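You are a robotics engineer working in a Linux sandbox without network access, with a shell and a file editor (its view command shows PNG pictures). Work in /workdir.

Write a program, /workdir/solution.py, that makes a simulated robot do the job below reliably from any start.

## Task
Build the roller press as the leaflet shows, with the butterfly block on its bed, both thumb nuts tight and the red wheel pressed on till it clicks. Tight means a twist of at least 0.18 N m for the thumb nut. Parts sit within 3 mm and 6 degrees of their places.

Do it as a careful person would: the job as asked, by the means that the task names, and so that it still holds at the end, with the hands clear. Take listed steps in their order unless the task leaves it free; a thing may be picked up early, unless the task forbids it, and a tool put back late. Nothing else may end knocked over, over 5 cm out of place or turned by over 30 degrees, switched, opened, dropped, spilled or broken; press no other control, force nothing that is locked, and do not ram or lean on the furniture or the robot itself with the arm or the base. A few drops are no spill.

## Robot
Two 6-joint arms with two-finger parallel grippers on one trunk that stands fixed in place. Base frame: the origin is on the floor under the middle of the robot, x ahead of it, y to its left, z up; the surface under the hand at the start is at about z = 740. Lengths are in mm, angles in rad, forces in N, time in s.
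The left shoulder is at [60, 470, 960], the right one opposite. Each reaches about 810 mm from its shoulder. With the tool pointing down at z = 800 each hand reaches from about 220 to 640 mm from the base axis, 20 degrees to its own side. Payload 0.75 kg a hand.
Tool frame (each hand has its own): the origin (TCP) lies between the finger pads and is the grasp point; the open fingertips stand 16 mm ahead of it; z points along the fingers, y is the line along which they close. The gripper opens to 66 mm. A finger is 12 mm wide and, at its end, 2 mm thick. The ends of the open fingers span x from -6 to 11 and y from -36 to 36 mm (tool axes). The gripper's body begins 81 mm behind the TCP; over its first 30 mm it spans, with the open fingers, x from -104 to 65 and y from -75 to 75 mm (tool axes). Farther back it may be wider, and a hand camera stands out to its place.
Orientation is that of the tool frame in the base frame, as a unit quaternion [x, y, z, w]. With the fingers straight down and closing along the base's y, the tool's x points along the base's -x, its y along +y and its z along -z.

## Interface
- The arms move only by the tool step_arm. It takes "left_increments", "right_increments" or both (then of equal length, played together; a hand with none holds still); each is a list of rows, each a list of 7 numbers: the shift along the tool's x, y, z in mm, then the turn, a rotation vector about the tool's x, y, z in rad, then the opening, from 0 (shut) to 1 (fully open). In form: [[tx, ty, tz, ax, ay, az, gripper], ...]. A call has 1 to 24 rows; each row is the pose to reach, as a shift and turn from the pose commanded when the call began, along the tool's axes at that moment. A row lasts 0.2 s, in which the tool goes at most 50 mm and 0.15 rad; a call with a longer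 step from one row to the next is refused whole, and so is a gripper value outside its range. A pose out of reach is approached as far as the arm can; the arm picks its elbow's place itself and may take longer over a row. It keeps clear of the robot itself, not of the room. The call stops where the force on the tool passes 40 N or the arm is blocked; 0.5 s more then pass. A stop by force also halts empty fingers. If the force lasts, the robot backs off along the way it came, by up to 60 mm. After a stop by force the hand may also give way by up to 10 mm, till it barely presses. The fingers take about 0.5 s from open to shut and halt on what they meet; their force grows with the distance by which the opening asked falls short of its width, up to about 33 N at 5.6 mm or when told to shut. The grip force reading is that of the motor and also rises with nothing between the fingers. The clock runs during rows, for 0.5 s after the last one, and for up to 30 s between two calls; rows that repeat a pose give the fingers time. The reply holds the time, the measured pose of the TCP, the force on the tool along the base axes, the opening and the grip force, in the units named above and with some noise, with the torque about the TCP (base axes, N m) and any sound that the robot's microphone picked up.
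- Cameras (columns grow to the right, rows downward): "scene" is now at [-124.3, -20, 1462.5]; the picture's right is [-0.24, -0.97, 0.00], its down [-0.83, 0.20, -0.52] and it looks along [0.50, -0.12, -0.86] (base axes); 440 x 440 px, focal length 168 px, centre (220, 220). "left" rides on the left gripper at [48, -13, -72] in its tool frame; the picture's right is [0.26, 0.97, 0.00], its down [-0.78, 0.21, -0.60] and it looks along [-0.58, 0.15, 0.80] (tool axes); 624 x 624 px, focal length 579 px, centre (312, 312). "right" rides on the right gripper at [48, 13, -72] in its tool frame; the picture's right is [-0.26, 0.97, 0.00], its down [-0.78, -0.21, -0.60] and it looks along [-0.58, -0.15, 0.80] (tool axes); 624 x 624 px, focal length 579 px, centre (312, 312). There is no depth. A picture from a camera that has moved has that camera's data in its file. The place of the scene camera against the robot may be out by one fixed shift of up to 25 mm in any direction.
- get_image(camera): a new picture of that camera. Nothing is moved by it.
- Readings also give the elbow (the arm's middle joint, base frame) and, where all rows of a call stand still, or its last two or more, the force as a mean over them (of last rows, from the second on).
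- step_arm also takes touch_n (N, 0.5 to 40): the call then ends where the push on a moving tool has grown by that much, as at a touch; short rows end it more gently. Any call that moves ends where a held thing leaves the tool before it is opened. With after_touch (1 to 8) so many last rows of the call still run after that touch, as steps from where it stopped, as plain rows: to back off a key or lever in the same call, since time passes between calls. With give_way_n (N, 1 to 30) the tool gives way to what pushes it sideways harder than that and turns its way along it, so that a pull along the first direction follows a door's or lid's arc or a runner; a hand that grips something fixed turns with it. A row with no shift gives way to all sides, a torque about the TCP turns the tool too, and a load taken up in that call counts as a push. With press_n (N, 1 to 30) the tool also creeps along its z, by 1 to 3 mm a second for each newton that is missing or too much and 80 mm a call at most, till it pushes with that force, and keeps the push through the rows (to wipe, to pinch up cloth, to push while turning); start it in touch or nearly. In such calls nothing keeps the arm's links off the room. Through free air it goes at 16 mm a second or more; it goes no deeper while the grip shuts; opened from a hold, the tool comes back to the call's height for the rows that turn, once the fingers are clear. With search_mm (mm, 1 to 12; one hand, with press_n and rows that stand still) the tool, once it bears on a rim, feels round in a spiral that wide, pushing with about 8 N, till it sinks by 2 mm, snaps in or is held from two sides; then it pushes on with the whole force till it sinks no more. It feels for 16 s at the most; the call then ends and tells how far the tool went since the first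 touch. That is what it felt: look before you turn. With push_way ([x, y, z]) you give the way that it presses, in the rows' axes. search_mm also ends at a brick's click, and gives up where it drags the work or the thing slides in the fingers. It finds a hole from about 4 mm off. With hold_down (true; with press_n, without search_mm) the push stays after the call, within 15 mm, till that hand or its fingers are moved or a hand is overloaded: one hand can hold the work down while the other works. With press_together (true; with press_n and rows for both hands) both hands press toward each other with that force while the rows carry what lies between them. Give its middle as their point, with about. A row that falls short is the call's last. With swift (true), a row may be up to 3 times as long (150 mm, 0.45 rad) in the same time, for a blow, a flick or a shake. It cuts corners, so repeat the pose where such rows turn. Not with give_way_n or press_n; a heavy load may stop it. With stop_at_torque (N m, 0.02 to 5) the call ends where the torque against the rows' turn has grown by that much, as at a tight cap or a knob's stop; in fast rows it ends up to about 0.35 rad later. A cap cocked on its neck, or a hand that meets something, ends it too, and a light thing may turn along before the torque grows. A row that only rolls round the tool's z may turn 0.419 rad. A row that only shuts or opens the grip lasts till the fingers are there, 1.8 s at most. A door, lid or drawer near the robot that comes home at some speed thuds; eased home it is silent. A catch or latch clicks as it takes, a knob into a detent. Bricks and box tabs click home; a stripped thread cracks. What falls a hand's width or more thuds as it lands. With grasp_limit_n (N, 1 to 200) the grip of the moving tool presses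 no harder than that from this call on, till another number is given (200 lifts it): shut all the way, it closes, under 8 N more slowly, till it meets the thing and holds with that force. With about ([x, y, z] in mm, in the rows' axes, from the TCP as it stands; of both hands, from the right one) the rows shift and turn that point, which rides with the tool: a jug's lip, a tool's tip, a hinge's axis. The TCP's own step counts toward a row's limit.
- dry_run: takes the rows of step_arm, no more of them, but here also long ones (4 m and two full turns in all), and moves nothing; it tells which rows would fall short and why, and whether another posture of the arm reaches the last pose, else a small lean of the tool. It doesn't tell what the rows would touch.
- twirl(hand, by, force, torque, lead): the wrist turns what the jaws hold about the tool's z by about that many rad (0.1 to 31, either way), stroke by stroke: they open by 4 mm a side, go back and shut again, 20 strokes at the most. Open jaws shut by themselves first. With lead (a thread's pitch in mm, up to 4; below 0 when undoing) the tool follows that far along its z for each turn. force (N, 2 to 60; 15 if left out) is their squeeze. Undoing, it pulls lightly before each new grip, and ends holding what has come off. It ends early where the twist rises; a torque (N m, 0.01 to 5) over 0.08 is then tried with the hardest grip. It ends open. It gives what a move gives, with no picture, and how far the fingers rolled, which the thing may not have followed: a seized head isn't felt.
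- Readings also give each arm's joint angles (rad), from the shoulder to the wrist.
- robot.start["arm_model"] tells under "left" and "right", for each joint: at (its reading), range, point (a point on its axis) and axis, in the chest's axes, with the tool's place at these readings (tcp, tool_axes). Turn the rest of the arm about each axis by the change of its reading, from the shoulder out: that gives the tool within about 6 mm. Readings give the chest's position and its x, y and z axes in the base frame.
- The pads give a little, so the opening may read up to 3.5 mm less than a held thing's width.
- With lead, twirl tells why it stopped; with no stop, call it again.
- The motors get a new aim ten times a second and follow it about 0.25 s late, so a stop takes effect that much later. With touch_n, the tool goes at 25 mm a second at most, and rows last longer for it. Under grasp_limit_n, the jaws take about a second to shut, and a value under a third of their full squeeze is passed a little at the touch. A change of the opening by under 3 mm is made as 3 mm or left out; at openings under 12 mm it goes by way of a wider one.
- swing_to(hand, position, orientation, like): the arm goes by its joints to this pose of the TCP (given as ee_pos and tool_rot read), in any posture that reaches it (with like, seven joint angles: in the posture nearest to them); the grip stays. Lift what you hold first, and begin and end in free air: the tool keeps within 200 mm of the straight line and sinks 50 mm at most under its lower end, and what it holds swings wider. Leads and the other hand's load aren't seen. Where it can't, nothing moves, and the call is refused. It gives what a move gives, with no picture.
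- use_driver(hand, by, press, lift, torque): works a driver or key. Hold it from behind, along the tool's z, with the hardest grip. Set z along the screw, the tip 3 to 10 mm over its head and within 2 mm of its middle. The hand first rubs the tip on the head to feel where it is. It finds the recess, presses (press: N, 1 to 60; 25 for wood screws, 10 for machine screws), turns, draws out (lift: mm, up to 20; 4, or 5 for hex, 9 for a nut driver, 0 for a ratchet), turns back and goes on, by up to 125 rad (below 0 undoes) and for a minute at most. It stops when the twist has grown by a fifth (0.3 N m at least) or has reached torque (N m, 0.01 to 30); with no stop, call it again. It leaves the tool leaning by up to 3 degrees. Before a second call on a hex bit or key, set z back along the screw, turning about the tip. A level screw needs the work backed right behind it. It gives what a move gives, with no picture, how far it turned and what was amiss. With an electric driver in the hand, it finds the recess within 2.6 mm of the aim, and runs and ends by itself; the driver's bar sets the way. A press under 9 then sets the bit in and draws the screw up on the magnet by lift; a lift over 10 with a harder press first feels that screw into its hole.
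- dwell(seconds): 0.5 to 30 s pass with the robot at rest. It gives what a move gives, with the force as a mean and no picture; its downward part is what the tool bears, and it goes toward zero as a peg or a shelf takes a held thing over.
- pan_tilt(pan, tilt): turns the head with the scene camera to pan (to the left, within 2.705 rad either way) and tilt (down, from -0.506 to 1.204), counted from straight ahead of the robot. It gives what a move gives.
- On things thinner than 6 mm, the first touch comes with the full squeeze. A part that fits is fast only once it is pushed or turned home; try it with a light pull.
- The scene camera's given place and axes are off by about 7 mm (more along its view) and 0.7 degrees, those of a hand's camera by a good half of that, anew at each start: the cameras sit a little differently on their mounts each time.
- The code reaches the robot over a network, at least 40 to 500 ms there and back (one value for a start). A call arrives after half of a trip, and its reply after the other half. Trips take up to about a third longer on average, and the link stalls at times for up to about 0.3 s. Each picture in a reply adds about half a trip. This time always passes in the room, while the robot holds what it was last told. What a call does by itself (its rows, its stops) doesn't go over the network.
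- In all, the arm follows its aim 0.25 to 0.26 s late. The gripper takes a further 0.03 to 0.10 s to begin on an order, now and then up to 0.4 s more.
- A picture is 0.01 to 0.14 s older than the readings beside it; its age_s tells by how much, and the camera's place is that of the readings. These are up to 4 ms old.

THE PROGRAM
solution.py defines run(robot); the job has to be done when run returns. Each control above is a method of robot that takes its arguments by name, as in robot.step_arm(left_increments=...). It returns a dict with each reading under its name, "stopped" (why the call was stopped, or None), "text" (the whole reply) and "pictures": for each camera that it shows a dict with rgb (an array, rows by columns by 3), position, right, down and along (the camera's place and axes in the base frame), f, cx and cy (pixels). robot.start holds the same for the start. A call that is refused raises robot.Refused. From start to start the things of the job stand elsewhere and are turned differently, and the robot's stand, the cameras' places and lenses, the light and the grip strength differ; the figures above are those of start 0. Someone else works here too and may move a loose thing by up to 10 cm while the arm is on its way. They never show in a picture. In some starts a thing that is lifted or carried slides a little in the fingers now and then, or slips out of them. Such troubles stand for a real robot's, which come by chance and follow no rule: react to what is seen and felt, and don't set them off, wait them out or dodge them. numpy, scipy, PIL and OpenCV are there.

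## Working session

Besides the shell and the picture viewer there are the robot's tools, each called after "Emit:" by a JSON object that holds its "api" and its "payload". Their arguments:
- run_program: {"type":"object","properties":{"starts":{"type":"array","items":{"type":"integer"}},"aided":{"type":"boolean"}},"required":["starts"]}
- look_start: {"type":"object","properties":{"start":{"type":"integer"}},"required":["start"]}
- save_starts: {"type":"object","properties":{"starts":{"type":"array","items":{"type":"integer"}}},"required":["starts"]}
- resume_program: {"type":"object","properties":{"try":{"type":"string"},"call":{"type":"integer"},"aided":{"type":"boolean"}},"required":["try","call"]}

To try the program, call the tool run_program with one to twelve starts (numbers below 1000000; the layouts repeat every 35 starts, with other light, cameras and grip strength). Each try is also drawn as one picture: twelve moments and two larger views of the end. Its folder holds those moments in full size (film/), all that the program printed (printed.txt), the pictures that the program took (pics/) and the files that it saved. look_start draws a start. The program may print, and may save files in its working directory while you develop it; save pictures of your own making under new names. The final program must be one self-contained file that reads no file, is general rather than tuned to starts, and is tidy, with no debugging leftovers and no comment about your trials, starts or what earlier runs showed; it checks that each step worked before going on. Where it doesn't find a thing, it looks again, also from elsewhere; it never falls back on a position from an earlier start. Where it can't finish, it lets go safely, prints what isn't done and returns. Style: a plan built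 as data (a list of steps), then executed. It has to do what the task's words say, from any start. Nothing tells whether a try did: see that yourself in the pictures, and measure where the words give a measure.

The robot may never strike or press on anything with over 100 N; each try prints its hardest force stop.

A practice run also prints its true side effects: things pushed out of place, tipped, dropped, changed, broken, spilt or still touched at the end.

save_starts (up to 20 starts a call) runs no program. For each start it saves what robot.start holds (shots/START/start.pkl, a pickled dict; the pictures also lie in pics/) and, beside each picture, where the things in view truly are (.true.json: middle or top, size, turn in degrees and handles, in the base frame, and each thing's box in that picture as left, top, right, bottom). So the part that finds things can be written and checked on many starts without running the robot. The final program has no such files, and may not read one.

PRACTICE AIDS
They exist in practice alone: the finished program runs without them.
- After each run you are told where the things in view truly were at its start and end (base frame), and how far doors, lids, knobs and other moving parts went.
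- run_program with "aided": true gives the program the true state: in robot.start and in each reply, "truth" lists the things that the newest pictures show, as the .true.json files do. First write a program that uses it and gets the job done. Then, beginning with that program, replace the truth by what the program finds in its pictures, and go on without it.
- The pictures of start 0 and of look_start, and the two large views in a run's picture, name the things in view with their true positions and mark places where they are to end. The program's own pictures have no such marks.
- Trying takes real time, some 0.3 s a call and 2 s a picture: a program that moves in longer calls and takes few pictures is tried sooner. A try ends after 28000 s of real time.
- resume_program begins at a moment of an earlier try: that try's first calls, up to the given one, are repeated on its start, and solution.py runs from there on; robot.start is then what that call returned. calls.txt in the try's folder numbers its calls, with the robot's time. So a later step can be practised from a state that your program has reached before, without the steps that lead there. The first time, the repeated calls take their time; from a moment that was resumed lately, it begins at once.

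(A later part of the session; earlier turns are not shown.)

```bash
cd /workdir/dev; cat geo.py arm.py body.py
```

```text
import functools
import itertools

import cv2
import numpy as np
from scipy.ndimage import uniform_filter
from scipy.spatial import ConvexHull
from scipy.spatial.transform import Rotation


def rot(axis, degrees):
    return Rotation.from_euler(axis, degrees, degrees=True).as_matrix()


def pose(p=(0, 0, 0), R=np.eye(3)):
    T = np.eye(4)
    T[:3, :3], T[:3, 3] = R, p
    return T


def inv(T):
    return np.linalg.inv(T)


def apply(T, points):
    return np.asarray(points, float) @ T[:3, :3].T + T[:3, 3]


def twist(v):
    return pose(v[:3], Rotation.from_rotvec(v[3:]).as_matrix())


def untwist(T):
    return np.r_[T[:3, 3], Rotation.from_matrix(T[:3, :3]).as_rotvec()]


def adjoint(T):
    """Carries a small twist from the frame T into the frame that T is given in."""
    A = np.zeros((6, 6))
    A[:3, :3] = A[3:, 3:] = T[:3, :3]
    A[:3, 3:] = np.cross(T[:3, 3], T[:3, :3].T).T
    return A


def hinge(axis, angle, at=(0, 0, 0)):
    """Poses turned about a coordinate axis; the angle may be an array."""
    T = np.zeros(np.shape(angle) + (4, 4)) + pose(at)
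    i, j = (axis + 1) % 3, (axis + 2) % 3
    T[..., i, i] = T[..., j, j] = np.cos(angle)
    T[..., j, i] = np.sin(angle)
    T[..., i, j] = -np.sin(angle)
    return T


def shifted(T, by):
    return pose(by) @ T


def between(A, B, share):
    step = untwist(inv(A) @ B)
    return A @ twist(step * share)


def unit(v):
    return np.asarray(v, float) / np.linalg.norm(v, axis=-1, keepdims=True)


def box(x0, x1, y0, y1, z0, z1):
    return np.array([(x, y, z) for x in (x0, x1) for y in (y0, y1) for z in (z0, z1)], float)


def prism(outline, axis, lo, hi):
    return np.vstack([np.insert(np.array(outline, float), axis, v, axis=1) for v in (lo, hi)])


def circle(r, a=0, b=0, n=24):
    t = np.arange(n) * 2 * np.pi / n
    return np.c_[a + r * np.cos(t), b + r * np.sin(t)]


def rounded(a, b, r):
    t = np.radians(np.arange(0, 91, 15))
    corner = np.c_[a - r + r * np.cos(t), b - r + r * np.sin(t)]
    return np.vstack([corner * s for s in ((1, 1), (-1, 1), (-1, -1), (1, -1))])


def mirrored(pieces, axis):
    flip = np.where(np.arange(3) == axis, -1, 1)
    return list(pieces) + [p * flip for p in pieces]


def yaw_of(T):
    return np.degrees(np.arctan2(T[1, 0], T[0, 0]))
from belief import *

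LINKS = ((2, (0, 0, 0)), (1, (0, 0, 0)), (1, (59.54, 0, 300)), (2, (0, 0, 300)), (1, (0, 0, 0)), (2, (0, 0, 199.8)))
LOWEST = np.array([-2.95, -1.75, 0.1, -2.95, 0.2, -2.95])
HIGHEST = np.array([2.95, 1.2, 3.0, 2.95, 2.15, 2.95])
STIFFNESS = np.array([68, 240, 210, 70, 35, 8])
NIMBLE = np.array([0.15, 0, 0.05, 1, 1, 0])
OPEN = 66.0
DOWN = np.diag([-1.0, 1.0, -1.0])
PAD = pose((4.2, 0, 10))


def chain(q):
    """The frames of the six joints, seen from the shoulder; the last is the tool's."""
    frames = [np.eye(4)]
    for (axis, at), angle in zip(LINKS, np.moveaxis(q, -1, 0)):
        frames.append(frames[-1] @ hinge(axis, angle, at))
    return frames[1:]


def unchain(T):
    """The joints for tool poses seen from the shoulder; nan where they are out of reach."""
    (side, _, upper), lower, hand = LINKS[2][1], LINKS[3][1][2], LINKS[5][1][2]
    x, y, z = np.moveaxis(T[..., :3, 3] - hand * T[..., :3, 2], -1, 0)
    span, crank = np.hypot(side, upper), np.arctan2(side, upper)
    cosine = (x * x + y * y + z * z - span ** 2 - lower ** 2) / (2 * span * lower)
    bend = np.arccos(np.where(abs(cosine) < 0.995, cosine, np.nan))
    waist = np.arctan2(y, x)
    rise = np.arctan2(np.hypot(x, y), z) - np.arctan2(lower * np.sin(bend), span + lower * np.cos(bend))
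    M = hinge(1, -rise - bend) @ hinge(2, -waist) @ T
    return np.stack([waist, rise - crank, bend + crank, np.arctan2(M[..., 1, 2], M[..., 0, 2]),
                     np.arccos(np.clip(M[..., 2, 2], -1, 1)), np.arctan2(M[..., 2, 1], -M[..., 2, 0])], axis=-1)


def weight_torque(q):
    """About how hard the arm's weight turns each joint, in N m."""
    f = np.stack(chain(q), axis=-3)
    at, axes = f[..., :3, 3], f[..., np.arange(6), :3, [axis for axis, _ in LINKS]]
    axes = np.moveaxis(axes, 0, -2)
    elbow, wrist, hand = at[..., 2:3, :], at[..., 3:4, :], at[..., 5:, :] - 120 * f[..., 5:, :3, 2]
    joint = np.arange(6)[:, None]
    lever = 0.8 * (elbow / 2 - at) * (joint < 2) + 0.8 * ((elbow + wrist) / 2 - at) * (joint < 3) + 0.9 * (hand - at)
    return 0.00981 * (lever[..., 0] * axes[..., 1] - lever[..., 1] * axes[..., 0])


def frame_of(picture):
    axes = np.c_[picture["right"], picture["down"], picture["along"]]
    return pose(picture["position"], Rotation.from_matrix(axes).as_matrix())


class Arm:
    """One arm: its readings, what the pictures have taught about it, and its motors' aim."""

    def __init__(self, name, belief, start):
        self.name, self.belief = name, belief
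        self.signs = np.where(np.array([1, 0, 0, 1, 0, 1]) & (name == "left"), -1, 1)
        self.shoulder = pose(np.round(np.add(start["chest position"], start["arm_model"][name]["point"][1])))
        self.mount = belief.add(self.shoulder, spread(2, 0.3))
        self.offsets = belief.add(np.zeros(6), np.radians([1.6] * 6))
        self.sag = belief.add(np.zeros(6), [0, 0.001, 0.002, 0.004, 0.004, 0])
        self.slack = belief.add(np.eye(4), self.SLACK)
        self.q = None
        self.read(start)
        lens = inv(self.shoulder @ chain(self.q)[-1]) @ frame_of(start["pictures"][name])
        self.lens = belief.add(lens, spread(4, 0.45))
        self.aim, self.way = self.q.copy(), np.zeros(6)
        self.trim, self.trim_cov = np.zeros((6, 2)), np.tile(np.diag([0.004, 0.002]) ** 2, (6, 1, 1))
        self.opening, self.adrift = OPEN, True

    SLACK = spread(0.35, 0.08)

    def read(self, reply):
        """Joint angles from all that a reply tells: the places are finer than the angles."""
        q = np.delete(reply[self.name + "_joint angles"], 2) * self.signs
        f = [self.shoulder @ frame for frame in chain(q)]
        J = self._screws(f)
        rows = [np.eye(6) / 0.0006]
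        errors = [np.zeros(6)]
        for key, link, moving in (("_ee_pos", 5, 6), ("_elbow", 2, 2)):
            rows.append((adjoint(pose(-f[link][:3, 3])) @ J)[:3] * (np.arange(6) < moving) / 0.12)
            errors.append((reply[self.name + key] - f[link][:3, 3]) / 0.12)
        q = q + np.linalg.lstsq(np.vstack(rows), np.hstack(errors), rcond=None)[0]
        if self.q is not None:
            keep = np.exp(-0.05 - np.linalg.norm(q - self.q) / 0.6)
            self.belief.loosen(self.slack, self.SLACK * np.sqrt(1 - keep ** 2), keep)
            self.slack.value = twist(untwist(self.slack.value) * keep)
        self.q = q
        self.width = reply[self.name + "_gripper_width"]
        self.force = np.array(reply[self.name + "_ft_force"])
        self.twist = reply[self.name + "_torque"] @ f[5][:3, 2]

    @staticmethod
    def _screws(frames):
        return np.array([adjoint(frame)[:, 3 + axis] for frame, (axis, _) in zip(frames, LINKS)]).T

    def frames(self, q):
        """Where the joints truly are at these readings."""
        true = q + self.offsets.value + self.sag.value * weight_torque(q)
        return [self.mount.value @ frame for frame in chain(true)]

    def tool(self, q=None):
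        return self.frames(self.q if q is None else q)[-1] @ self.slack.value

    def camera(self, q=None):
        return self.tool(q) @ self.lens.value

    def joints(self, T, rough=False):
        """The readings at which the tool truly has these poses; nan where it cannot."""
        q = unchain(inv(self.mount.value) @ T @ inv(self.slack.value)) - self.offsets.value
        if not rough:
            q = q - self.sag.value * weight_torque(q - self.sag.value * weight_torque(q))
        return np.where(((q > LOWEST) & (q < HIGHEST)).all(-1, keepdims=True), q, np.nan)

    def pose(self):
        return self.tool()

    def doubt(self, q=None):
        """How the tool moves with each unknown."""
        q = self.q if q is None else q
        J = np.zeros((6, len(self.belief.cov)))
        J[:, self.mount.at] = adjoint(self.mount.value)
        J[:, self.offsets.at] = self._screws(self.frames(q))
        J[:, self.sag.at] = J[:, self.offsets.at] * weight_torque(q)
        J[:, self.slack.at] = adjoint(self.tool(q))
        return J

    def camera_doubt(self, q):
        J = self.doubt(q)
        J[:, self.lens.at] = adjoint(self.camera(q))
        return J

    def lead(self, q, way):
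        """How far the aim must lie beyond the readings for each joint to creep this way."""
        load = weight_torque(q)[1]
        droop = np.array([0, 1 + 2.4 * load, 8, 0, 1.5, 0])
        friction = np.array([3, 4.5 + 1.2 * abs(load), 7, 3, 5, 3])
        return (way * friction - droop) / 1000 + self.trim[:, 0] + way * self.trim[:, 1]

    def lag(self):
        """How far the joints are held back by something else than their friction."""
        slack = self.aim - self.q
        return slack - slack.clip(*np.sort([self.lead(self.q, way * np.ones(6)) for way in (-1, 1)], axis=0))

    def aims(self, path, load=0):
        """The aims that bring the readings along a path of joint angles, despite friction and a load."""
        last, aim, way, aims = self.q, self.aim, self.way, []
        for q in path:
            moves = abs(q - last) > 0.0002
            way = np.where(moves, np.sign(q - last), way)
            aim = np.where(moves, q + self.lead(q, way) + load, aim)
            last = np.where(moves, q, last)
            aims.append(aim)
        return aims, way

    def learn(self, before, goal):
        """Trims the leads by how the last move through free air came out."""
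        asked, stuck = abs(goal - before) > 0.0002, abs(self.q - before) < 0.0002
        miss = self.aim - self.q - self.lead(self.q, self.way) + 0.0005 * self.way * stuck
        far = min(np.linalg.norm(goal - before) / 0.4, 1)
        self.trim_cov += np.diag(np.array([0.0003, 0.0003]) ** 2 + far * np.array([0.002, 0.001]) ** 2)
        noise = np.where(np.arange(6) < 3, 0.0002, 0.002) + 0.001 * np.minimum(abs(goal - before) / 0.05, 1)
        for j in np.flatnonzero(asked & (abs(miss) < 0.03)):
            tie = self.trim_cov[j] @ (1, self.way[j])
            gain = tie / (tie @ (1, self.way[j]) + noise[j] ** 2)
            self.trim[j] += gain * miss[j]
            self.trim_cov[j] -= np.outer(gain, tie)

    def levers(self, q, point):
        """How a point of the tool moves with each joint."""
        return (adjoint(pose(-apply(self.tool(q), point))) @ self._screws(self.frames(q)))[:3]

    def pressing(self, q, force, rub=1):
        """The aim with which the pads, held back at these readings, press with a force, on top of a share of the friction."""
        give = force @ self.levers(q, PAD[:3, 3]) / 1000 / STIFFNESS
        return q + give + self.lead(q, rub * np.clip(give / 0.004, -1, 1))

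    def at_ease(self):
        """The aim that pulls the joints neither way, so that they do not creep."""
        return self.q + self.lead(self.q, 0)

    def swerve(self, q, point, by, way):
        """The turns of the light joints that shift a point of the tool across a way."""
        across = np.eye(3) - np.outer(way, way)
        return NIMBLE * np.linalg.lstsq(across @ self.levers(q, point) * NIMBLE, across @ by, rcond=1e-6)[0]

    def rows(self, aims, opening):
        start = inv(chain(self.aim)[-1])
        return [[*map(float, untwist(start @ chain(aim)[-1])), opening / OPEN] for aim in aims]


class Head:
    """The scene camera, which is left as it stands."""

    name, q = "scene", None

    def __init__(self, belief, start):
        self.belief = belief
        self.lens = belief.add(frame_of(start["pictures"]["scene"]), spread(15, 0.8))

    def camera(self, q=None):
        return self.lens.value

    def camera_doubt(self, q):
        J = np.zeros((6, len(self.belief.cov)))
        J[:, self.lens.at] = adjoint(self.lens.value)
        return J


def paced(path, speed):
    """Cuts a path of joint angles into rows that set off and arrive softly; speed is in mm a row."""
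    path = np.array(path)
    fine = np.vstack([np.linspace(a, b, 12, endpoint=False) for a, b in zip(path, path[1:])] + [path[-1:]])
    T = chain(fine)[-1]
    shift = np.linalg.norm(np.diff(T[:, :3, 3], axis=0), axis=1)
    turn = Rotation.from_matrix(T[:-1, :3, :3].transpose(0, 2, 1) @ T[1:, :3, :3]).magnitude()
    run = np.r_[0, np.cumsum(np.maximum(shift, turn * 290) + 1e-9)]
    steps, room = [], run[-1]
    while room > 0:
        steps.append(min(speed, 1.5 + 0.9 * (run[-1] - room), 8 + room / 2))
        room -= steps[-1]
    at = np.cumsum(steps[::-1]) * run[-1] / sum(steps)
    return np.array([np.interp(at, run, column) for column in fine.T]).T
from arm import *


class Trouble(Exception):
    """Something did not go as planned; the step may be tried again."""


class Body:
    """Moves the arms and keeps their readings up to date."""

    def __init__(self, robot):
        self.robot, self.belief = robot, Belief()
        self.arms = [Arm(name, self.belief, robot.start) for name in ("left", "right")]
        self.left, self.right = self.arms
        self.reply, self.clicks = robot.start, 0

    def other(self, arm):
        return self.right if arm is self.left else self.left

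    def note(self, reply):
        self.reply = reply
        self.clicks += "click" in reply["text"]
        for arm in self.arms:
            arm.read(reply)
        return reply

    def send(self, aims, **options):
        """Sends rows of aims for one arm or both."""
        for first in range(0, max(map(len, aims.values())), 24):
            batch = {arm: rows[first:first + 24] for arm, rows in aims.items()}
            rows = {arm.name + "_increments": arm.rows(batch[arm], arm.opening) for arm in batch}
            reply = self.note(self.robot.step_arm(**rows, **options))
            stopped = reply["stopped"] or "out of reach" in reply["text"] and "the arm fell short of its pose"
            for arm in batch:
                arm.aim = arm.q if reply["stopped"] else arm.q + arm.lead(arm.q, arm.way) if stopped else batch[arm][-1]
                arm.adrift |= bool(stopped)
            if stopped:
                raise Trouble(stopped)

    def regain(self, arm):
        """Sets the aim anew, to where the arm is, after the robot has changed it by itself. For free air only."""
        aim = arm.at_ease()
        T = arm.shoulder @ chain(aim)[-1]
        self.note(self.robot.swing_to(hand=arm.name, position=T[:3, 3].tolist(),
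                                      orientation=Rotation.from_matrix(T[:3, :3]).as_quat().tolist(),
                                      like=np.insert(aim * arm.signs, 2, 0).tolist()))
        arm.aim, arm.way, arm.adrift = aim, np.zeros(6), False

    def follow(self, arm, path, speed=30.0, free=True, load=0):
        """Moves along a path of joint angles. A move through free air teaches about the friction."""
        if np.isnan(path).any():
            raise Trouble("a pose is out of reach")
        before = arm.q
        aims, arm.way = arm.aims(paced([arm.q, *path], speed), load)
        self.send({arm: aims})
        if free and not arm.adrift:
            arm.learn(before, path[-1])

    def line(self, arm, T, speed=12.0, free=True):
        """Moves the tool straight to a pose."""
        self.follow(arm, arm.joints(np.array([between(arm.tool(), T, k / 6) for k in range(1, 7)])), speed, free)

    def advance(self, arm, point, target, way):
        """Takes a point of the tool to a target ahead; the heavy joints keep to the way, the light ones steer."""
        q = arm.joints(shifted(arm.tool(), way * ((target - apply(arm.tool(), point)) @ way)))
        if not np.isnan(q).any():
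            q += arm.swerve(q, point, target - apply(arm.tool(q), point), way)
        self.follow(arm, [q], 4.0, free=False)

    def strive(self, aims):
        """Shifts the aims of one arm or both, in step."""
        count = max(len(paced([arm.aim, aim], 12)) for arm, aim in aims.items())
        self.send({arm: np.linspace(arm.aim, aim, count + 1)[1:] for arm, aim in aims.items()})

    def relax(self, *arms):
        self.strive({arm: arm.at_ease() for arm in arms})

    def roll(self, arm, angle):
        """Turns a hand about its own axis, by at most half a turn, till its last joint aims at an angle."""
        count = int(abs(angle - arm.aim[5]) / 0.35) + 1
        self.send({arm: np.linspace(arm.aim, [*arm.aim[:5], angle], count + 1)[1:]})

    def grip(self, arm, opening, force=200):
        arm.opening = opening
        self.send({arm: [arm.aim]}, grasp_limit_n=force)
```

```bash
cd /workdir/dev; cat belief.py shape.py parts.py sight.py
```

```text
from geo import *


class Belief:
    """The joint covariance of everything that the pictures help to measure (a Kalman filter)."""

    def __init__(self):
        self.cov = np.zeros((0, 0))
        self.unknowns = []

    def add(self, value, sigma):
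        unknown = Unknown(value, slice(len(self.cov), len(self.cov) + len(sigma)))
        self.cov = np.pad(self.cov, (0, len(sigma)))
        self.unknowns.append(unknown)
        self.loosen(unknown, sigma)
        return unknown

    def loosen(self, unknown, sigma, keep=1.0):
        """Adds doubt; of the doubt so far, and its ties to the rest, the share keep remains."""
        self.cov[unknown.at] *= keep
        self.cov[:, unknown.at] *= keep
        sigma = np.asarray(sigma, float)
        self.cov[unknown.at, unknown.at] += np.diag(sigma ** 2) if sigma.ndim == 1 else sigma

    def rebase(self, unknown, J):
        """The unknown's error becomes J times the errors so far."""
        self.cov[unknown.at] = J @ self.cov
        self.cov[:, unknown.at] = self.cov @ J.T

    def measure(self, J, pull, information, floor, only=None):
        """Takes in a fit of J's quantities, never trusted beyond floor, for all unknowns or only one."""
        PJ = self.cov @ J.T
        gain = PJ @ inv(np.eye(len(J)) + information @ (J @ PJ + floor))
        free = np.zeros(len(self.cov), bool)
        free[slice(None) if only is None else only.at] = True
        self.cov -= gain @ information @ PJ.T * (free | free[:, None])
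        self.cov = (self.cov + self.cov.T) / 2
        step = gain @ pull * free
        for unknown in self.unknowns:
            unknown.correct(step[unknown.at])

    def impose(self, J, error, sigma):
        """Takes in that J's quantities are off by error, give or take sigma."""
        self.measure(J, error / sigma ** 2, np.diag(sigma ** -2), 0)


class Unknown:
    """A pose or a list of numbers, with its rows in the covariance."""

    def __init__(self, value, at):
        self.value, self.at = value, at

    def correct(self, step):
        self.value = self.value @ twist(step) if self.value.ndim == 2 else self.value + step


def spread(mm, degrees):
    return np.r_[np.broadcast_to(mm, 3), np.radians(np.broadcast_to(degrees, 3))]
from geo import *


class Solid:
    """A union of convex pieces."""

    def __init__(self, pieces, step=12.0):
        self.pieces, self.corners = pieces, np.vstack(pieces)
        self.hulls = [ConvexHull(piece) for piece in pieces]
        planes = [np.unique(hull.equations.round(6), axis=0) for hull in self.hulls]
        self.first = np.cumsum([0] + [len(p) for p in planes[:-1]])
        self.planes = np.vstack(planes)
        self.low, self.high = self.corners.min(0), self.corners.max(0)
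        self.middle = (self.low + self.high) / 2
        self.radius = np.linalg.norm(self.corners - self.middle, axis=1).max()
        edges = []
        for piece, hull in zip(pieces, self.hulls):
            for i, around in enumerate(hull.neighbors):
                for k, j in enumerate(around):
                    n1, n2 = hull.equations[[i, j], :3]
                    if j > i and n1 @ n2 < 0.9999:
                        edges.append((*piece[np.delete(hull.simplices[i], k)], n1, n2))
        self.edges = self._sample(edges, step)
        probes = np.vstack([self.corners, self.edges[:, 0]])
        self.probes = probes[np.unique((probes / step).round(), axis=0, return_index=True)[1]]

    @staticmethod
    def _sample(edges, step):
        """Points along the edges, each with the edge's direction and the normals of its two faces."""
        rows = []
        for a, b, n1, n2 in edges:
            length = np.linalg.norm(b - a)
            count = int(length / step + 0.7)
            rows += [(a + (b - a) * (k + 0.5) / count, (b - a) / length, n1, n2) for k in range(count)]
        return np.array(rows)

    def nearest(self, points, limit):
        """How near the nearest of the points comes, or limit if that is less."""
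        points = points[((points > self.low - limit) & (points < self.high + limit)).all(1)]
        return min(self.distance(points).min(), limit) if len(points) else limit

    def distance(self, points):
        """How far points lie outside (a lower bound); below zero inside."""
        d = points @ self.planes[:, :3].T + self.planes[:, 3]
        return np.maximum.reduceat(d, self.first, axis=1).min(1)

    def hides(self, eye, points, grow=-0.03):
        """Which of the sight lines from the eye to the points pass through the solid."""
        start = self.planes[:, :3] @ eye + self.planes[:, 3] - grow
        rate = (points - eye) @ self.planes[:, :3].T
        t = -start / np.where(abs(rate) < 1e-9, 1e-9, rate)
        enter = np.maximum.reduceat(np.where(rate < 0, t, -np.inf), self.first, axis=1)
        leave = np.minimum.reduceat(np.where(rate >= 0, t, np.inf), self.first, axis=1)
        return (np.maximum(enter, 0) < np.minimum(leave, 1)).any(1)

    def skin(self, count):
        """Points strewn evenly over the surface, with their normals and the numbers of their pieces."""
        rng = np.random.default_rng(0)
        faces = np.vstack([piece[hull.simplices] for piece, hull in zip(self.pieces, self.hulls)])
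        normals = np.vstack([hull.equations[:, :3] for hull in self.hulls])
        owner = np.concatenate([[i] * len(hull.simplices) for i, hull in enumerate(self.hulls)])
        area = np.linalg.norm(np.cross(faces[:, 1] - faces[:, 0], faces[:, 2] - faces[:, 0]), axis=1)
        k = np.searchsorted(np.cumsum(area), (np.arange(count) + 0.5) / count * area.sum())
        k = rng.permutation(k)
        points = (faces[k] * rng.dirichlet((1, 1, 1), count)[:, :, None]).sum(1)
        outer = self.distance(points + 0.1 * normals[k]) > 0.05
        return points[outer], normals[k][outer], owner[k][outer]


class Shape(Solid):
    """A solid with what a camera can see of it: points along its edges, and spots of its paints."""

    def __init__(self, pieces, paints, marks=(), step=2.0, spin=None):
        super().__init__(pieces, step)
        self.spin = spin
        rows = self.edges
        turn = np.radians(np.arange(5, 360, 10))[:, None, None]
        ring = rows[:, 0] + 0.05 * (np.cos(turn) * rows[:, 2] + np.sin(turn) * np.cross(rows[:, 1], rows[:, 2]))
        filled = np.mean([self.distance(points) < 1e-4 for points in ring], axis=0)
        smooth = (rows[:, 2] * rows[:, 3]).sum(1) > 0.9
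        rows = rows[np.where(smooth, filled < 0.52, (abs(filled - 0.5) > 0.07) & (filled < 0.93))]
        rows = rows[np.unique((rows[:, 0] / (0.3 * step)).round(), axis=0, return_index=True)[1]]
        solid = len(rows)
        for line, normal, _ in marks:
            flat = [(a, b, normal, -np.array(normal)) for a, b in zip(line, np.roll(line, 1, axis=0))]
            rows = np.vstack([rows, self._sample(flat, step)])
        self.drawn = np.arange(len(rows)) >= solid
        self.points, self.along, self.n1, self.n2 = rows.transpose(1, 0, 2)
        self.smooth = (self.n1 * self.n2).sum(1) > 0.9
        self.spots, self.facing, owner = self.skin(600)
        self.paint = np.array(paints, dtype=object)[np.minimum(owner, len(paints) - 1)]
        for line, normal, paint in marks:
            across = np.flatnonzero(np.array(normal) == 0)
            outline = line[:, across].astype(np.float32)
            inside = [cv2.pointPolygonTest(outline, tuple(spot[across]), False) > 0 for spot in self.spots]
            self.paint[inside & (self.facing @ normal > 0.9)] = paint
        self._views = {}

    def edges_from(self, eye):
        """The edge points that show from the eye, and for each whether it lies on the outline."""
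        f1, f2 = ((eye - self.points) * self.n1).sum(1), ((eye - self.points) * self.n2).sum(1)
        k = np.flatnonzero(np.where(self.smooth, f1 * f2 < 0, (f1 > 0) | ((f2 > 0) & ~self.drawn)))
        k = k[~self.hides(eye, self.points[k])]
        return k, f1[k] * f2[k] < 0

    def spots_from(self, eye):
        slant = (unit(eye - self.spots) * self.facing).sum(1)
        k = np.flatnonzero((slant > np.linspace(0.1, 0.9, len(slant))) & (self.paint != ""))
        return k[~self.hides(eye, self.spots[k])]

    def glance(self, eye):
        """A few edge points and spots that show from about there; kept for the next time."""
        key = tuple(np.round(unit(eye - self.middle) * 7))
        if key not in self._views:
            edges, outline = self.edges_from(eye)
            order = np.argsort(np.random.default_rng(0).random(len(edges)) * np.where(outline, 0.4, 1))
            self._views[key] = np.resize(edges[order], 80), np.resize(self.spots_from(eye), 30)
        return self._views[key]
from shape import *

UP = (0, 0, 1)
UPRIGHT = np.eye(3)
RODS = ((68, 16), (-68, -16))


def flat(outline, axis, at):
    return np.insert(np.array(outline, float), axis, at, axis=1)


def base_shape():
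    outline = rounded(85, 70, 8)
    end = prism(np.vstack([outline[outline[:, 0] > 0], [(54.5, 70), (54.5, -70)]]), 2, 0, 20)
    plate = (mirrored([end] + mirrored([box(20.5, 54.5, 28.5, 70, 0, 20)], 1), 0)
             + mirrored([box(-20.5, 20.5, 56.5, 70, 0, 20), box(-20.5, 20.5, 28.5, 43.5, 0, 20)], 1)
             + [box(-39.5, 39.5, -28.5, 28.5, 0, 20), box(-54.5, 54.5, -70, 70, 0, 8)])
    rods = [np.vstack([prism(circle(4, x, y, 16), 2, 20, 125), flat(circle(3, x, y, 16), 2, 128)]) for x, y in RODS]
    label = flat([(-76, -62.7), (-32, -62.7), (-32, -46.3), (-76, -46.3)], 2, 20)
    return Shape(plate + rods, ["green"] * len(plate) + [""], [(label, UP, "warm")], step=3)


def cheek_shape():
    prong = prism([(8.1, 25), (28, 25), (28, 100), (10.1, 100), (8.1, 98)], 0, -7, 7)
    return Shape(mirrored([prong], 1) + [box(-7, 7, -28, 28, 0, 25)], ["green"])


def rest_shape():
    head = prism([(-20, 33), (20, 33), (34, 48), (34, 55), (-34, 55), (-34, 48)], 1, -6, 6)
    ear = prism([(29, 55), (34, 55), (34, 61), (30.6, 61), (29, 59.4)], 1, -6, 6)
    return Shape([box(-20, 20, -6, 6, 0, 33), head] + mirrored([ear], 0), ["white"])


def slider_shape(height, paint, notch_below):
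    """A bearing or a pressure block: a notched body between two flanges."""
    (y0, z0), (y1, z1), y2 = (2.1, height - 10), (4.6, height - 7), 6.4
    halves = ([(0, 0), (7.7, 0), (7.7, z0), (0, z0)], [(y0, z0), (7.7, z0), (7.7, z1), (y1, z1)],
              [(y1, z1), (7.7, z1), (7.7, height), (y2, height)])
    pieces = [prism(half, 0, -10.5, 10.5) for half in halves] + mirrored([box(7.5, 10.5, 7.7, 13, 0, height)], 0)
    pieces = [piece * (1, 1, -1) + (0, 0, height) if notch_below else piece for piece in mirrored(pieces, 1)]
    return Shape(pieces, [paint], step=1.5)


def roller_shape(reach, paint):
    return Shape([prism(circle(15, n=32), 0, -33, 33), prism(circle(4, n=16), 0, -60, reach)], [paint, "steel"], spin=0)


def bed_shape():
    frame = [box(-26, 26, -80.6, -76.6, 8, 12), box(-26, 26, -39, -35, 8, 12)] + mirrored([box(22, 26, -76.6, -39, 8, 12)], 0)
    return Shape([box(-28, 28, -85, 85, 0, 8)] + frame, ["dark"], step=2.5)


def block_shape():
    wing = np.array([(1.6, 8.3), (5, 11.4), (10, 13.7), (14, 13.9), (16.5, 12.7), (17.8, 10.6), (16.9, 6.2), (13.3, 1.9),
                     (8.3, -1.1), (11.6, -6.8), (12, -9.6), (10.7, -11.7), (7.6, -12.2), (4, -10.4), (2, -8.6)])
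    butterfly = flat(np.vstack([wing, wing[::-1] * (-1, 1)]), 2, 13.5)
    return Shape([box(-21, 21, -18, 18, 0, 12)], ["warm"], [(butterfly, UP, "teal")])


def bridge_shape():
    holes = [(flat(circle(4.7, x, y, 12), 2, 10), UP, "") for x, y in RODS]
    return Shape([prism(rounded(82, 25, 6), 2, 0, 10)], ["green"], holes, step=2.5)


def nut_shape():
    return Shape([np.vstack([prism(circle(12.5), 2, 0, 13.5), flat(circle(11.3), 2, 15)])], ["gold"], step=1.5, spin=2)


def wheel_shape():
    return Shape([np.vstack([prism(circle(24.6, n=32), 0, -8, 8), prism(circle(23.6, n=32), 0, -9, 9)])], ["red"], [(flat(circle(4.4, n=12), 0, -9), (-1, 0, 0), "")], spin=0)


def finger_pieces():
    """One finger; y counts from half the opening."""
    tip = flat([(-0.7, 0), (9.2, 0), (9.2, 2), (-0.7, 2)], 2, 15.1)
    waist = flat([(-17, 4.4), (18, 4.4), (18, 21.5), (-17, 21.5)], 2, -29)
    return [np.vstack([tip, waist]), np.vstack([waist, box(-29, 31, 6.5, 29, -62, -52)]), box(-21, 21, 8, 30, -81, -62)]


def palm_pieces(*sides):
    housing = prism([(-28, -152), (-28, -125), (-62, -122), (-95, -101), (-115, -122), (-75, -155)], 1, -23, 23)
    return [box(-24, 26, -75, 75, -107, -81), box(-28, 24, -20, 20, -200, -107), housing,
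            *(box(26, 68, 0, 28 * side, -95, -66) for side in sides)]


class Kind:
    """A sort of thing: its shape, the patch of paint it is spotted by, how it may lie and be pinched."""

    def __init__(self, name, count, shape, patch, pinches=(), lies=(UPRIGHT,), same_turned=True, rocks=False, askew=180):
        self.name, self.count, self.shape, self.pinches, self.lies, self.rocks = name, count, shape, pinches, lies, rocks
        self.paint, self.girth, self.patch = patch[0], patch[1], np.array(patch[2:] or shape.middle, float)
        self.same_turned, self.fixed = same_turned, askew < 180
        self.twins = [pose(R=rot("z", yaw)) for yaw in (0, 180)[:1 + same_turned]]
        if shape.spin is not None:
            self.twins = [twin @ pose(R=rot("xyz"[shape.spin], a)) for twin in self.twins for a in range(0, 360, 15)]
        tilts = [rot("zxz", (-a, 20, a)) for a in range(0, 360, 60) if rocks]
        turns = [rot("z", yaw) @ lie for lie in [*lies, *tilts] for yaw in range(-askew, askew + 1, 10)]
        turns = {self.looks(R): R for R in turns}.values()
        self.stances = [pose((0, 0, self.rise(pose(R=R)) - (R @ shape.middle)[2]), R) for R in turns]
        self.height = apply(self.stances[0], self.patch)[2]

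    def looks(self, R):
        """A key that is the same for turns that cannot be told apart."""
        axes = slice(None) if self.shape.spin is None else self.shape.spin
        return min(tuple((R @ twin[:3, :3])[:, axes].round(1).flat) for twin in self.twins)

    def rise(self, T):
        """About how high the middle stands over the table, turned as in T."""
        return 4 - ((self.shape.corners - self.shape.middle) @ T[2, :3]).min()


def pinches(across, width, *points, cost=0.0):
    """Ways to pinch across an axis, with the fingers' ends 5 mm beyond each point."""
    return [(across, width, point, cost) for point in points]


def slider_pinches(height, other):
    return (pinches(0, 21, (0, 0, height)) + pinches(0, 21, (0, 5, height), (0, 0, other), cost=0.7)
            + pinches(1, 26, (9, 0, 14), cost=2))


ON_SIDES = (UPRIGHT, rot("y", 90), rot("x", 90), rot("x", 180))
BOARD = Kind("board", 2, Shape([box(-150, 150, -125, 125, 0, 6)], ["grey"], step=5), ("grey", 130), askew=20)
LEAFLET = Kind("leaflet", 1, Shape([prism([(0, 0), (1, 0), (126, 269), (125, 269)], 1, -210, 210)], ["paper"], step=8),
               ("paper", 170), same_turned=False, askew=30)
< truncated lines 302-330 >
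...s place."""

    def __init__(self, kind, at, travel, host=None, short=0.0, way=UP, bite=2.2, ending="seat"):
        self.kind, self.place, self.travel, self.short, self.way = kind, pose(at), travel, short, np.array(way, float)
        self.host, self.bite, self.ending, self.thing, self.fast = host, bite, ending, None, False


def leaflet_steps():
    cheeks = [Step(CHEEK, (x, 0, 8), 12) for x in (47, -47)]
    drive, bed = Step(DRIVE, (0, 0, 48), 64), Step(BED, (0, 0, 63), 6)
    return [
        *cheeks,
        *(Step(BEARING, (x, 0, 33.5), 74.5, cheek) for x, cheek in zip((47, -47), cheeks)),
        drive,
        *(Step(REST, (0, y, 8), 12) for y in (50, -50)),
        bed,
        Step(BLOCK, (0, -57.8, 71), 4, bed, bite=1.5),
        Step(ROLLER, (0, 0, 86), 26),
        *(Step(PRESSER, (x, 0, 80), 28, cheek, short=9) for x, cheek in zip((47, -47), cheeks)),
        Step(BRIDGE, (0, 0, 108), 20.5),
        *(Step(NUT, (x, y, 118), 10, bite=1.2, ending="screw") for x, y in RODS),
        Step(WHEEL, (96, 0, 48), 12, drive, way=(1, 0, 0), bite=9, ending="press_on"),
    ]
from parts import *
from belief import *


def ramp(x, none, full):
    return np.clip((x - none) / (full - none), 0, 1)


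def glare(v):
    return np.maximum(ramp(v, 1.3, 1.5), ramp(v, 1.03, 1.15) * ramp(v / v.max(), 0.8, 0.9))


PAINTS = {
    "green": lambda r, b, v: ramp(r, -0.08, -0.25) * ramp(b, 0.25, 0.1),
    "teal": lambda r, b, v: ramp(r, -0.15, -0.4) * ramp(b, -0.3, -0.15) * ramp(b, 0.45, 0.3),
    "gold": lambda r, b, v: np.maximum(ramp(b, -0.35, -0.6) * ramp(r, 0.8, 0.55), 0.85 * glare(v)),
    "blue": lambda r, b, v: ramp(b, 0.1, 0.25) * ramp(r, -0.05, -0.2),
    "red": lambda r, b, v: ramp(r, 0.35, 0.6),
    "warm": lambda r, b, v: ramp(r - b, 0, 0.15) * ramp(r, -0.2, -0.1),
    "white": lambda r, b, v: ramp(v, 0.25, 0.55) * ramp(abs(r - b - 0.2), 0.6, 0.3) * ramp(r, -0.2, -0.1),
    "paper": lambda r, b, v: ramp(v, 0.6, 1.1) * ramp(abs(r - b - 0.1), 0.35, 0.15),
    "steel": lambda r, b, v: ramp(np.hypot(r, b), 0.5, 0.25),
    "grey": lambda r, b, v: ramp(r - b, 0.24, 0.12) * ramp(v, 0.3, 0.55) * ramp(r, -0.3, -0.15),
    "dark": lambda r, b, v: (0.45 + 0.55 * ramp(v, 0.95, 0.65)) * ramp(v, 1.2, 1) * ramp(np.hypot(r, b), 0.45, 0.25),
    "black": lambda r, b, v: (0.3 * ramp(v, 0.7, 0.45) + 0.7 * ramp(v, 0.95, 0.78)) * ramp(np.hypot(r, b), 0.5, 0.3),
}


class Picture:
    """One picture, and the fitting of shapes to its edges. Poses here are in the camera's frame."""

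    def __init__(self, data, eye, covers):
        self.rgb, self.eye, self.q, self.covers = data["rgb"], eye, eye.q, covers
        self.f, self.centre = data["f"], np.array([data["cx"], data["cy"]]) - 0.5
        self.size = np.array(self.rgb.shape[1::-1])
        self.tones = cv2.GaussianBlur(16 * np.sqrt(self.rgb.astype(np.float32) + 8), (0, 0), 0.7)
        self._maps = {}

    def pose(self):
        return self.eye.camera(self.q)

    def pixels(self, points):
        return points[..., :2] / np.maximum(points[..., 2:], 1) * self.f + self.centre

    def paint(self, name):
        """How well each pixel matches a paint."""
        if name not in self._maps:
            red, green, blue = cv2.GaussianBlur(self.rgb.astype(np.float32) + 6, (0, 0), 1).transpose(2, 0, 1)
            self._maps[name] = PAINTS[name](np.log(red / green), np.log(blue / green), green / np.percentile(green, 70))
        return self._maps[name]

    def slopes(self):
        """How clearly an edge runs across each of eight directions at each pixel."""
        if "slopes" not in self._maps:
            gx, gy = cv2.Sobel(self.tones, -1, 1, 0) / 8, cv2.Sobel(self.tones, -1, 0, 1) / 8
            xx, xy, yy = (cv2.GaussianBlur((a * b).sum(2), (0, 0), 0.8) for a, b in ((gx, gx), (gx, gy), (gy, gy)))
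            total = np.sqrt(xx + yy)
            sharp = np.maximum(total - 0.7 * cv2.GaussianBlur(total, (0, 0), 3) - 0.4, 0)
            clear = sharp / (sharp + 2)
            self._maps["slopes"] = [clear * ((xx * c * c + 2 * xy * c * s + yy * s * s) / (xx + yy + 1e-3)) ** 4
                                    for c, s in circle(1, n=16)[:8].astype(np.float32)]
        return self._maps["slopes"]

    def shows(self, points, blockers):
        """Which points lie within the picture with nothing in front of them."""
        u = self.pixels(points)
        clear = (points[:, 2] > 15) & (u > 3).all(1) & (u < self.size - 4).all(1)
        for solid, T, grow in blockers:
            middle = apply(T, solid.middle)
            along = np.clip(points @ middle / (points * points).sum(1), 0, 1)
            k = np.flatnonzero(clear & (np.linalg.norm(along[:, None] * points - middle, axis=1) < solid.radius + grow))
            if len(k):
                back = inv(T)
                clear[k] = ~solid.hides(back[:3, 3], apply(back, points[k]), grow)
        return clear

    def edge_lines(self, shape, T, blockers, most=400):
        """For the edge points in view: pixel, normal, weight, and how the pose moves them along the normal."""
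        k, outline = shape.edges_from(inv(T)[:3, 3])
        total = len(k)
        keep = np.flatnonzero(self.shows(apply(T, shape.points[k]), blockers))
        share = len(keep) / max(total, 1)
        keep = keep[np.unique(np.linspace(0, len(keep) - 1, min(most, len(keep))).astype(int))]
        k, P = k[keep], apply(T, shape.points[k[keep]])
        u = self.pixels(P)
        t = unit(self.pixels(P + 0.05 * shape.along[k] @ T[:3, :3].T) - u + 1e-12)
        n = np.c_[-t[:, 1], t[:, 0]]
        g = self.f / P[:, 2:] * np.c_[n, -(n * P[:, :2]).sum(1) / P[:, 2]] @ T[:3, :3]
        J = np.c_[g, np.cross(shape.points[k], g)]
        if shape.spin is not None:
            J[:, 3 + shape.spin] = 0
        return u, n, np.where(outline[keep], 1, 0.5), J, share

    def peaks(self, u, n, reach):
        """The sharpest edges that cross each normal within reach: their offsets and how clear they are."""
        s = np.arange(-reach - 3, reach + 3.1, 0.5)
        lines = u[:, None] + s[:, None] * n[:, None]
        across = []
        for side in (-2, -1, 0, 1, 2):
            at = (lines + side * (n[:, None, ::-1] * (1, -1))).astype(np.float32)
            across.append(cv2.remap(self.tones, at[..., 0], at[..., 1], cv2.INTER_LINEAR, borderMode=cv2.BORDER_REPLICATE))
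        change = np.array(across)[:, :, 4:] - np.array(across)[:, :, :-4]
        slope = np.linalg.norm(change.mean(0), axis=2) / 2
        steady = 2 * slope / (np.linalg.norm(change, axis=3).mean(0) + 0.3)
        before, here, after = slope[:, 3:-5], slope[:, 4:-4], slope[:, 5:-3]
        sharp = np.maximum(here - 0.7 * np.minimum(slope[:, :-8], slope[:, 8:]), 0) * steady[:, 4:-4] ** 2
        clear = np.where((here >= before) & (here > after), sharp ** 2 / (sharp ** 2 + 6), 0)
        offset = s[6:-6] + 0.25 * (before - after) / np.minimum(before - 2 * here + after, -1e-6)
        best = np.argsort(-clear, axis=1)[:, :int(2 + reach / 3)]
        clear = np.take_along_axis(clear, best, 1)
        return np.where(clear > 0, np.take_along_axis(offset, best, 1), 0), clear

    def fit(self, shape, start, cov, blockers, guess=None, known=False):
        """The pose near start, within the doubt cov, at which the shape's edges lie best on the picture's.

        The paint counts for little if it is known what the thing is."""
        stiff, root = inv(cov), np.linalg.cholesky(cov)
        rng = np.random.default_rng(0)
        T = start if guess is None else guess
        for wide in (1, 0.25, 0, 0):
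            u, n, weight, J, share = self.edge_lines(shape, T, blockers, 150 if wide else 400)
            if len(u) < 15:
                return None
            home = untwist(inv(T) @ start)
            blur = wide * np.percentile(np.linalg.norm(J @ root, axis=1), 80)
            if wide and blur < 0.6:
                continue
            offset, clear = self.peaks(u, n, min(int(2.5 * blur + 2.5), 60))
            worth = weight[:, None] * clear * min(1, 60 / weight.sum())
            tries = np.zeros((1, 6))
            if wide:
                tries = np.vstack([tries, wide * rng.normal(size=(500, 6)) * rng.uniform(0.3, 1.4, (500, 1)) @ root.T])
            for sigma, keep in zip(np.geomspace(max(blur / 2.5, 0.9), 0.7, 6), (40, 40, 20, 20, 10, 10)):
                miss = offset - (tries @ J.T)[..., None]
                near = worth * np.exp(-0.5 * np.minimum((miss / sigma) ** 2, 50))
                score = near.max(2).sum(1) - 0.25 * ((tries - home) @ stiff * (tries - home)).sum(1)
                top = np.argsort(-score)[:keep]
                nearest = near[top].argmax(2)[..., None]
                w = np.take_along_axis(near[top], nearest, 2)[..., 0] / (0.7 * sigma) ** 2
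                miss = np.take_along_axis(miss[top], nearest, 2)[..., 0]
                information = J.T * w[:, None] @ J
                pull = (w * miss) @ J
                step = np.linalg.solve(information + stiff, (pull + (home - tries[top]) @ stiff)[..., None])[..., 0]
                tries = tries[top] + step
            T = T @ twist(tries[0])
        moved = untwist(inv(start) @ T)
        hit = (clear * np.exp(-0.5 * (offset - J @ tries[0][:, None]) ** 2 / 0.9 ** 2)).max(1)
        overall, across = hit @ weight / weight.sum(), weight * (circle(1, n=12)[:6] @ n.T) ** 4
        edges = np.sqrt(overall * ((across @ hit + 4 * overall) / (across.sum(1) + 4)).min())
        return Fit(T, information[0], pull[0] + information[0] @ (moved - step[0]), edges,
                   max(self.paint_match(shape, T, blockers), 0.7 * known), share, moved @ stiff @ moved)

    def paint_match(self, shape, T, blockers):
        k = shape.spots_from(inv(T)[:3, 3])
        k = k[self.shows(apply(T, shape.spots[k]), blockers)]
        x, y = self.pixels(apply(T, shape.spots[k])).round().astype(int).T
        shares = [(self.paint(name)[y, x][shape.paint[k] == name]) for name in set(shape.paint[k])]
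        weights = [np.sqrt(len(share)) for share in shares]
        return np.average([share.mean() for share in shares], weights=weights) if shares else 0.5

    def scan(self, shape, poses, odds, count=5):
        """Slides the shape over the picture near each pose; gives the best few with their scores."""
        radius = shape.radius * self.f / apply(poses[0], shape.middle)[2]
        cell = max(1, round(2 ** (round(2 * np.log2(radius / 18)) / 2)))
        reach, names = int(0.8 * radius / cell) + 2, sorted(set(shape.paint) - {""})
        maps = self._coarse(cell, names)
        edges, spots = (np.array(k) for k in zip(*(shape.glance(eye) for eye in inv(poses)[:, :3, 3])))
        turned = lambda points: points @ poses[:, :3, :3].transpose(0, 2, 1) + poses[:, None, :3, 3]
        u = self.pixels(turned(shape.points[edges]))
        t = self.pixels(turned(shape.points[edges] + 0.1 * shape.along[edges])) - u
        layer = np.round(np.arctan2(t[..., 0], -t[..., 1]) / (np.pi / 8)).astype(int) % 8
        windows = np.lib.stride_tricks.sliding_window_view(maps, (2 * reach + 1,) * 2, axis=(1, 2))

        def mean(layers, at):
            x, y = np.moveaxis(np.clip(((at + 0.5) // cell).astype(int) + 48 - reach, 0, windows.shape[1] - 1), -1, 0)
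            return sum(windows[layers[:, i], y[:, i], x[:, i]] for i in range(layers.shape[1])) / layers.shape[1]

        paint = mean(8 + np.searchsorted(names, shape.paint[spots]), self.pixels(turned(shape.spots[spots])))
        scores = (mean(layer, u) * paint ** 2).reshape(len(poses), -1) * np.c_[odds]
        found = []
        for i in np.argsort(-scores.max(1))[:40]:
            y, x = np.divmod(scores[i].argmax(), 2 * reach + 1)
            depth = apply(poses[i], shape.middle)[2]
            T = shifted(poses[i], np.array([x - reach, y - reach, 0]) * cell * depth / self.f)
            if len(found) < count and all(shape_gap(shape, T, other) > 0.22 for _, other in found):
                found.append((scores[i].max(), T))
        return found

    def covered(self):
        """Where the robot fills the picture."""
        if "covered" not in self._maps:
            mask = np.zeros(self.rgb.shape[:2], np.uint8)
            for solid, T, _ in self.covers:
                for piece in solid.pieces:
                    points = apply(T, piece)
                    if (points[:, 2] > 5).all():
                        cv2.fillConvexPoly(mask, cv2.convexHull(self.pixels(points).astype(np.int32)), 1)
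            self._maps["covered"] = cv2.dilate(mask, np.ones((9, 9))) > 0
        return self._maps["covered"]

    def _coarse(self, cell, names):
        layers = []
        for name in [*range(8), *names]:
            if (name, cell) not in self._maps:
                painted = isinstance(name, str)
                fine = self.paint(name) if painted else cv2.dilate(self.slopes()[name], np.ones((cell | 1, cell | 1)))
                unseen = 0.6 if painted else 0.15
                fine = np.where(self.covered(), np.float32(unseen), fine)
                small = cv2.resize(fine, None, fx=1 / cell, fy=1 / cell, interpolation=cv2.INTER_AREA)
                self._maps[name, cell] = np.pad(cv2.GaussianBlur(small, (0, 0), 0.8), 48, constant_values=unseen)
            layers.append(self._maps[name, cell])
        return np.array(layers)

    def blobs(self, name, radius, wanted):
        """The middles of patches of a paint, of about this radius in pixels."""
        paint = cv2.resize(self.paint(name) * ~self.covered(), None, fx=0.25, fy=0.25, interpolation=cv2.INTER_AREA)
        busy = cv2.resize(np.max(self.slopes(), axis=0), paint.shape[::-1], interpolation=cv2.INTER_AREA)
        full = cv2.GaussianBlur(paint, (0, 0), radius / 10)
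        heat = full * cv2.GaussianBlur(busy * cv2.dilate(paint, np.ones((3, 3))), (0, 0), radius / 7) * (full > 0.2)
        while heat.max() > 0.004:
            y, x = np.unravel_index(heat.argmax(), heat.shape)
            cv2.circle(heat, (int(x), int(y)), int(radius / 4) + 1, 0, -1)
            ray = np.r_[(np.array([x, y]) * 4 + 1.5 - self.centre) / self.f, 1]
            if wanted(ray):
                yield ray


def shape_gap(shape, A, B):
    """How unlike two poses of a shape are, in radii."""
    step = untwist(inv(A) @ B)
    turn = np.linalg.norm(step[3:])
    if shape.spin is not None:
        turn = np.linalg.norm(A[:3, shape.spin] - B[:3, shape.spin])
    return turn + np.linalg.norm(apply(A, shape.middle) - apply(B, shape.middle)) / shape.radius


class Fit:
    """A pose fitted to a picture: how sure it is, and how well edges and paint bear it out."""

    def __init__(self, T, information, pull, edges, paint, share, surprise):
        self.T, self.information, self.pull = T, information, pull
        self.edges, self.paint, self.share, self.surprise = edges, paint, share, surprise
        self.quality = edges * min(1, paint / 0.8)
        self.good = self.quality > 0.45 and surprise < 40
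        self.verdict = self.quality - 0.4 if surprise < 40 else -0.3
```

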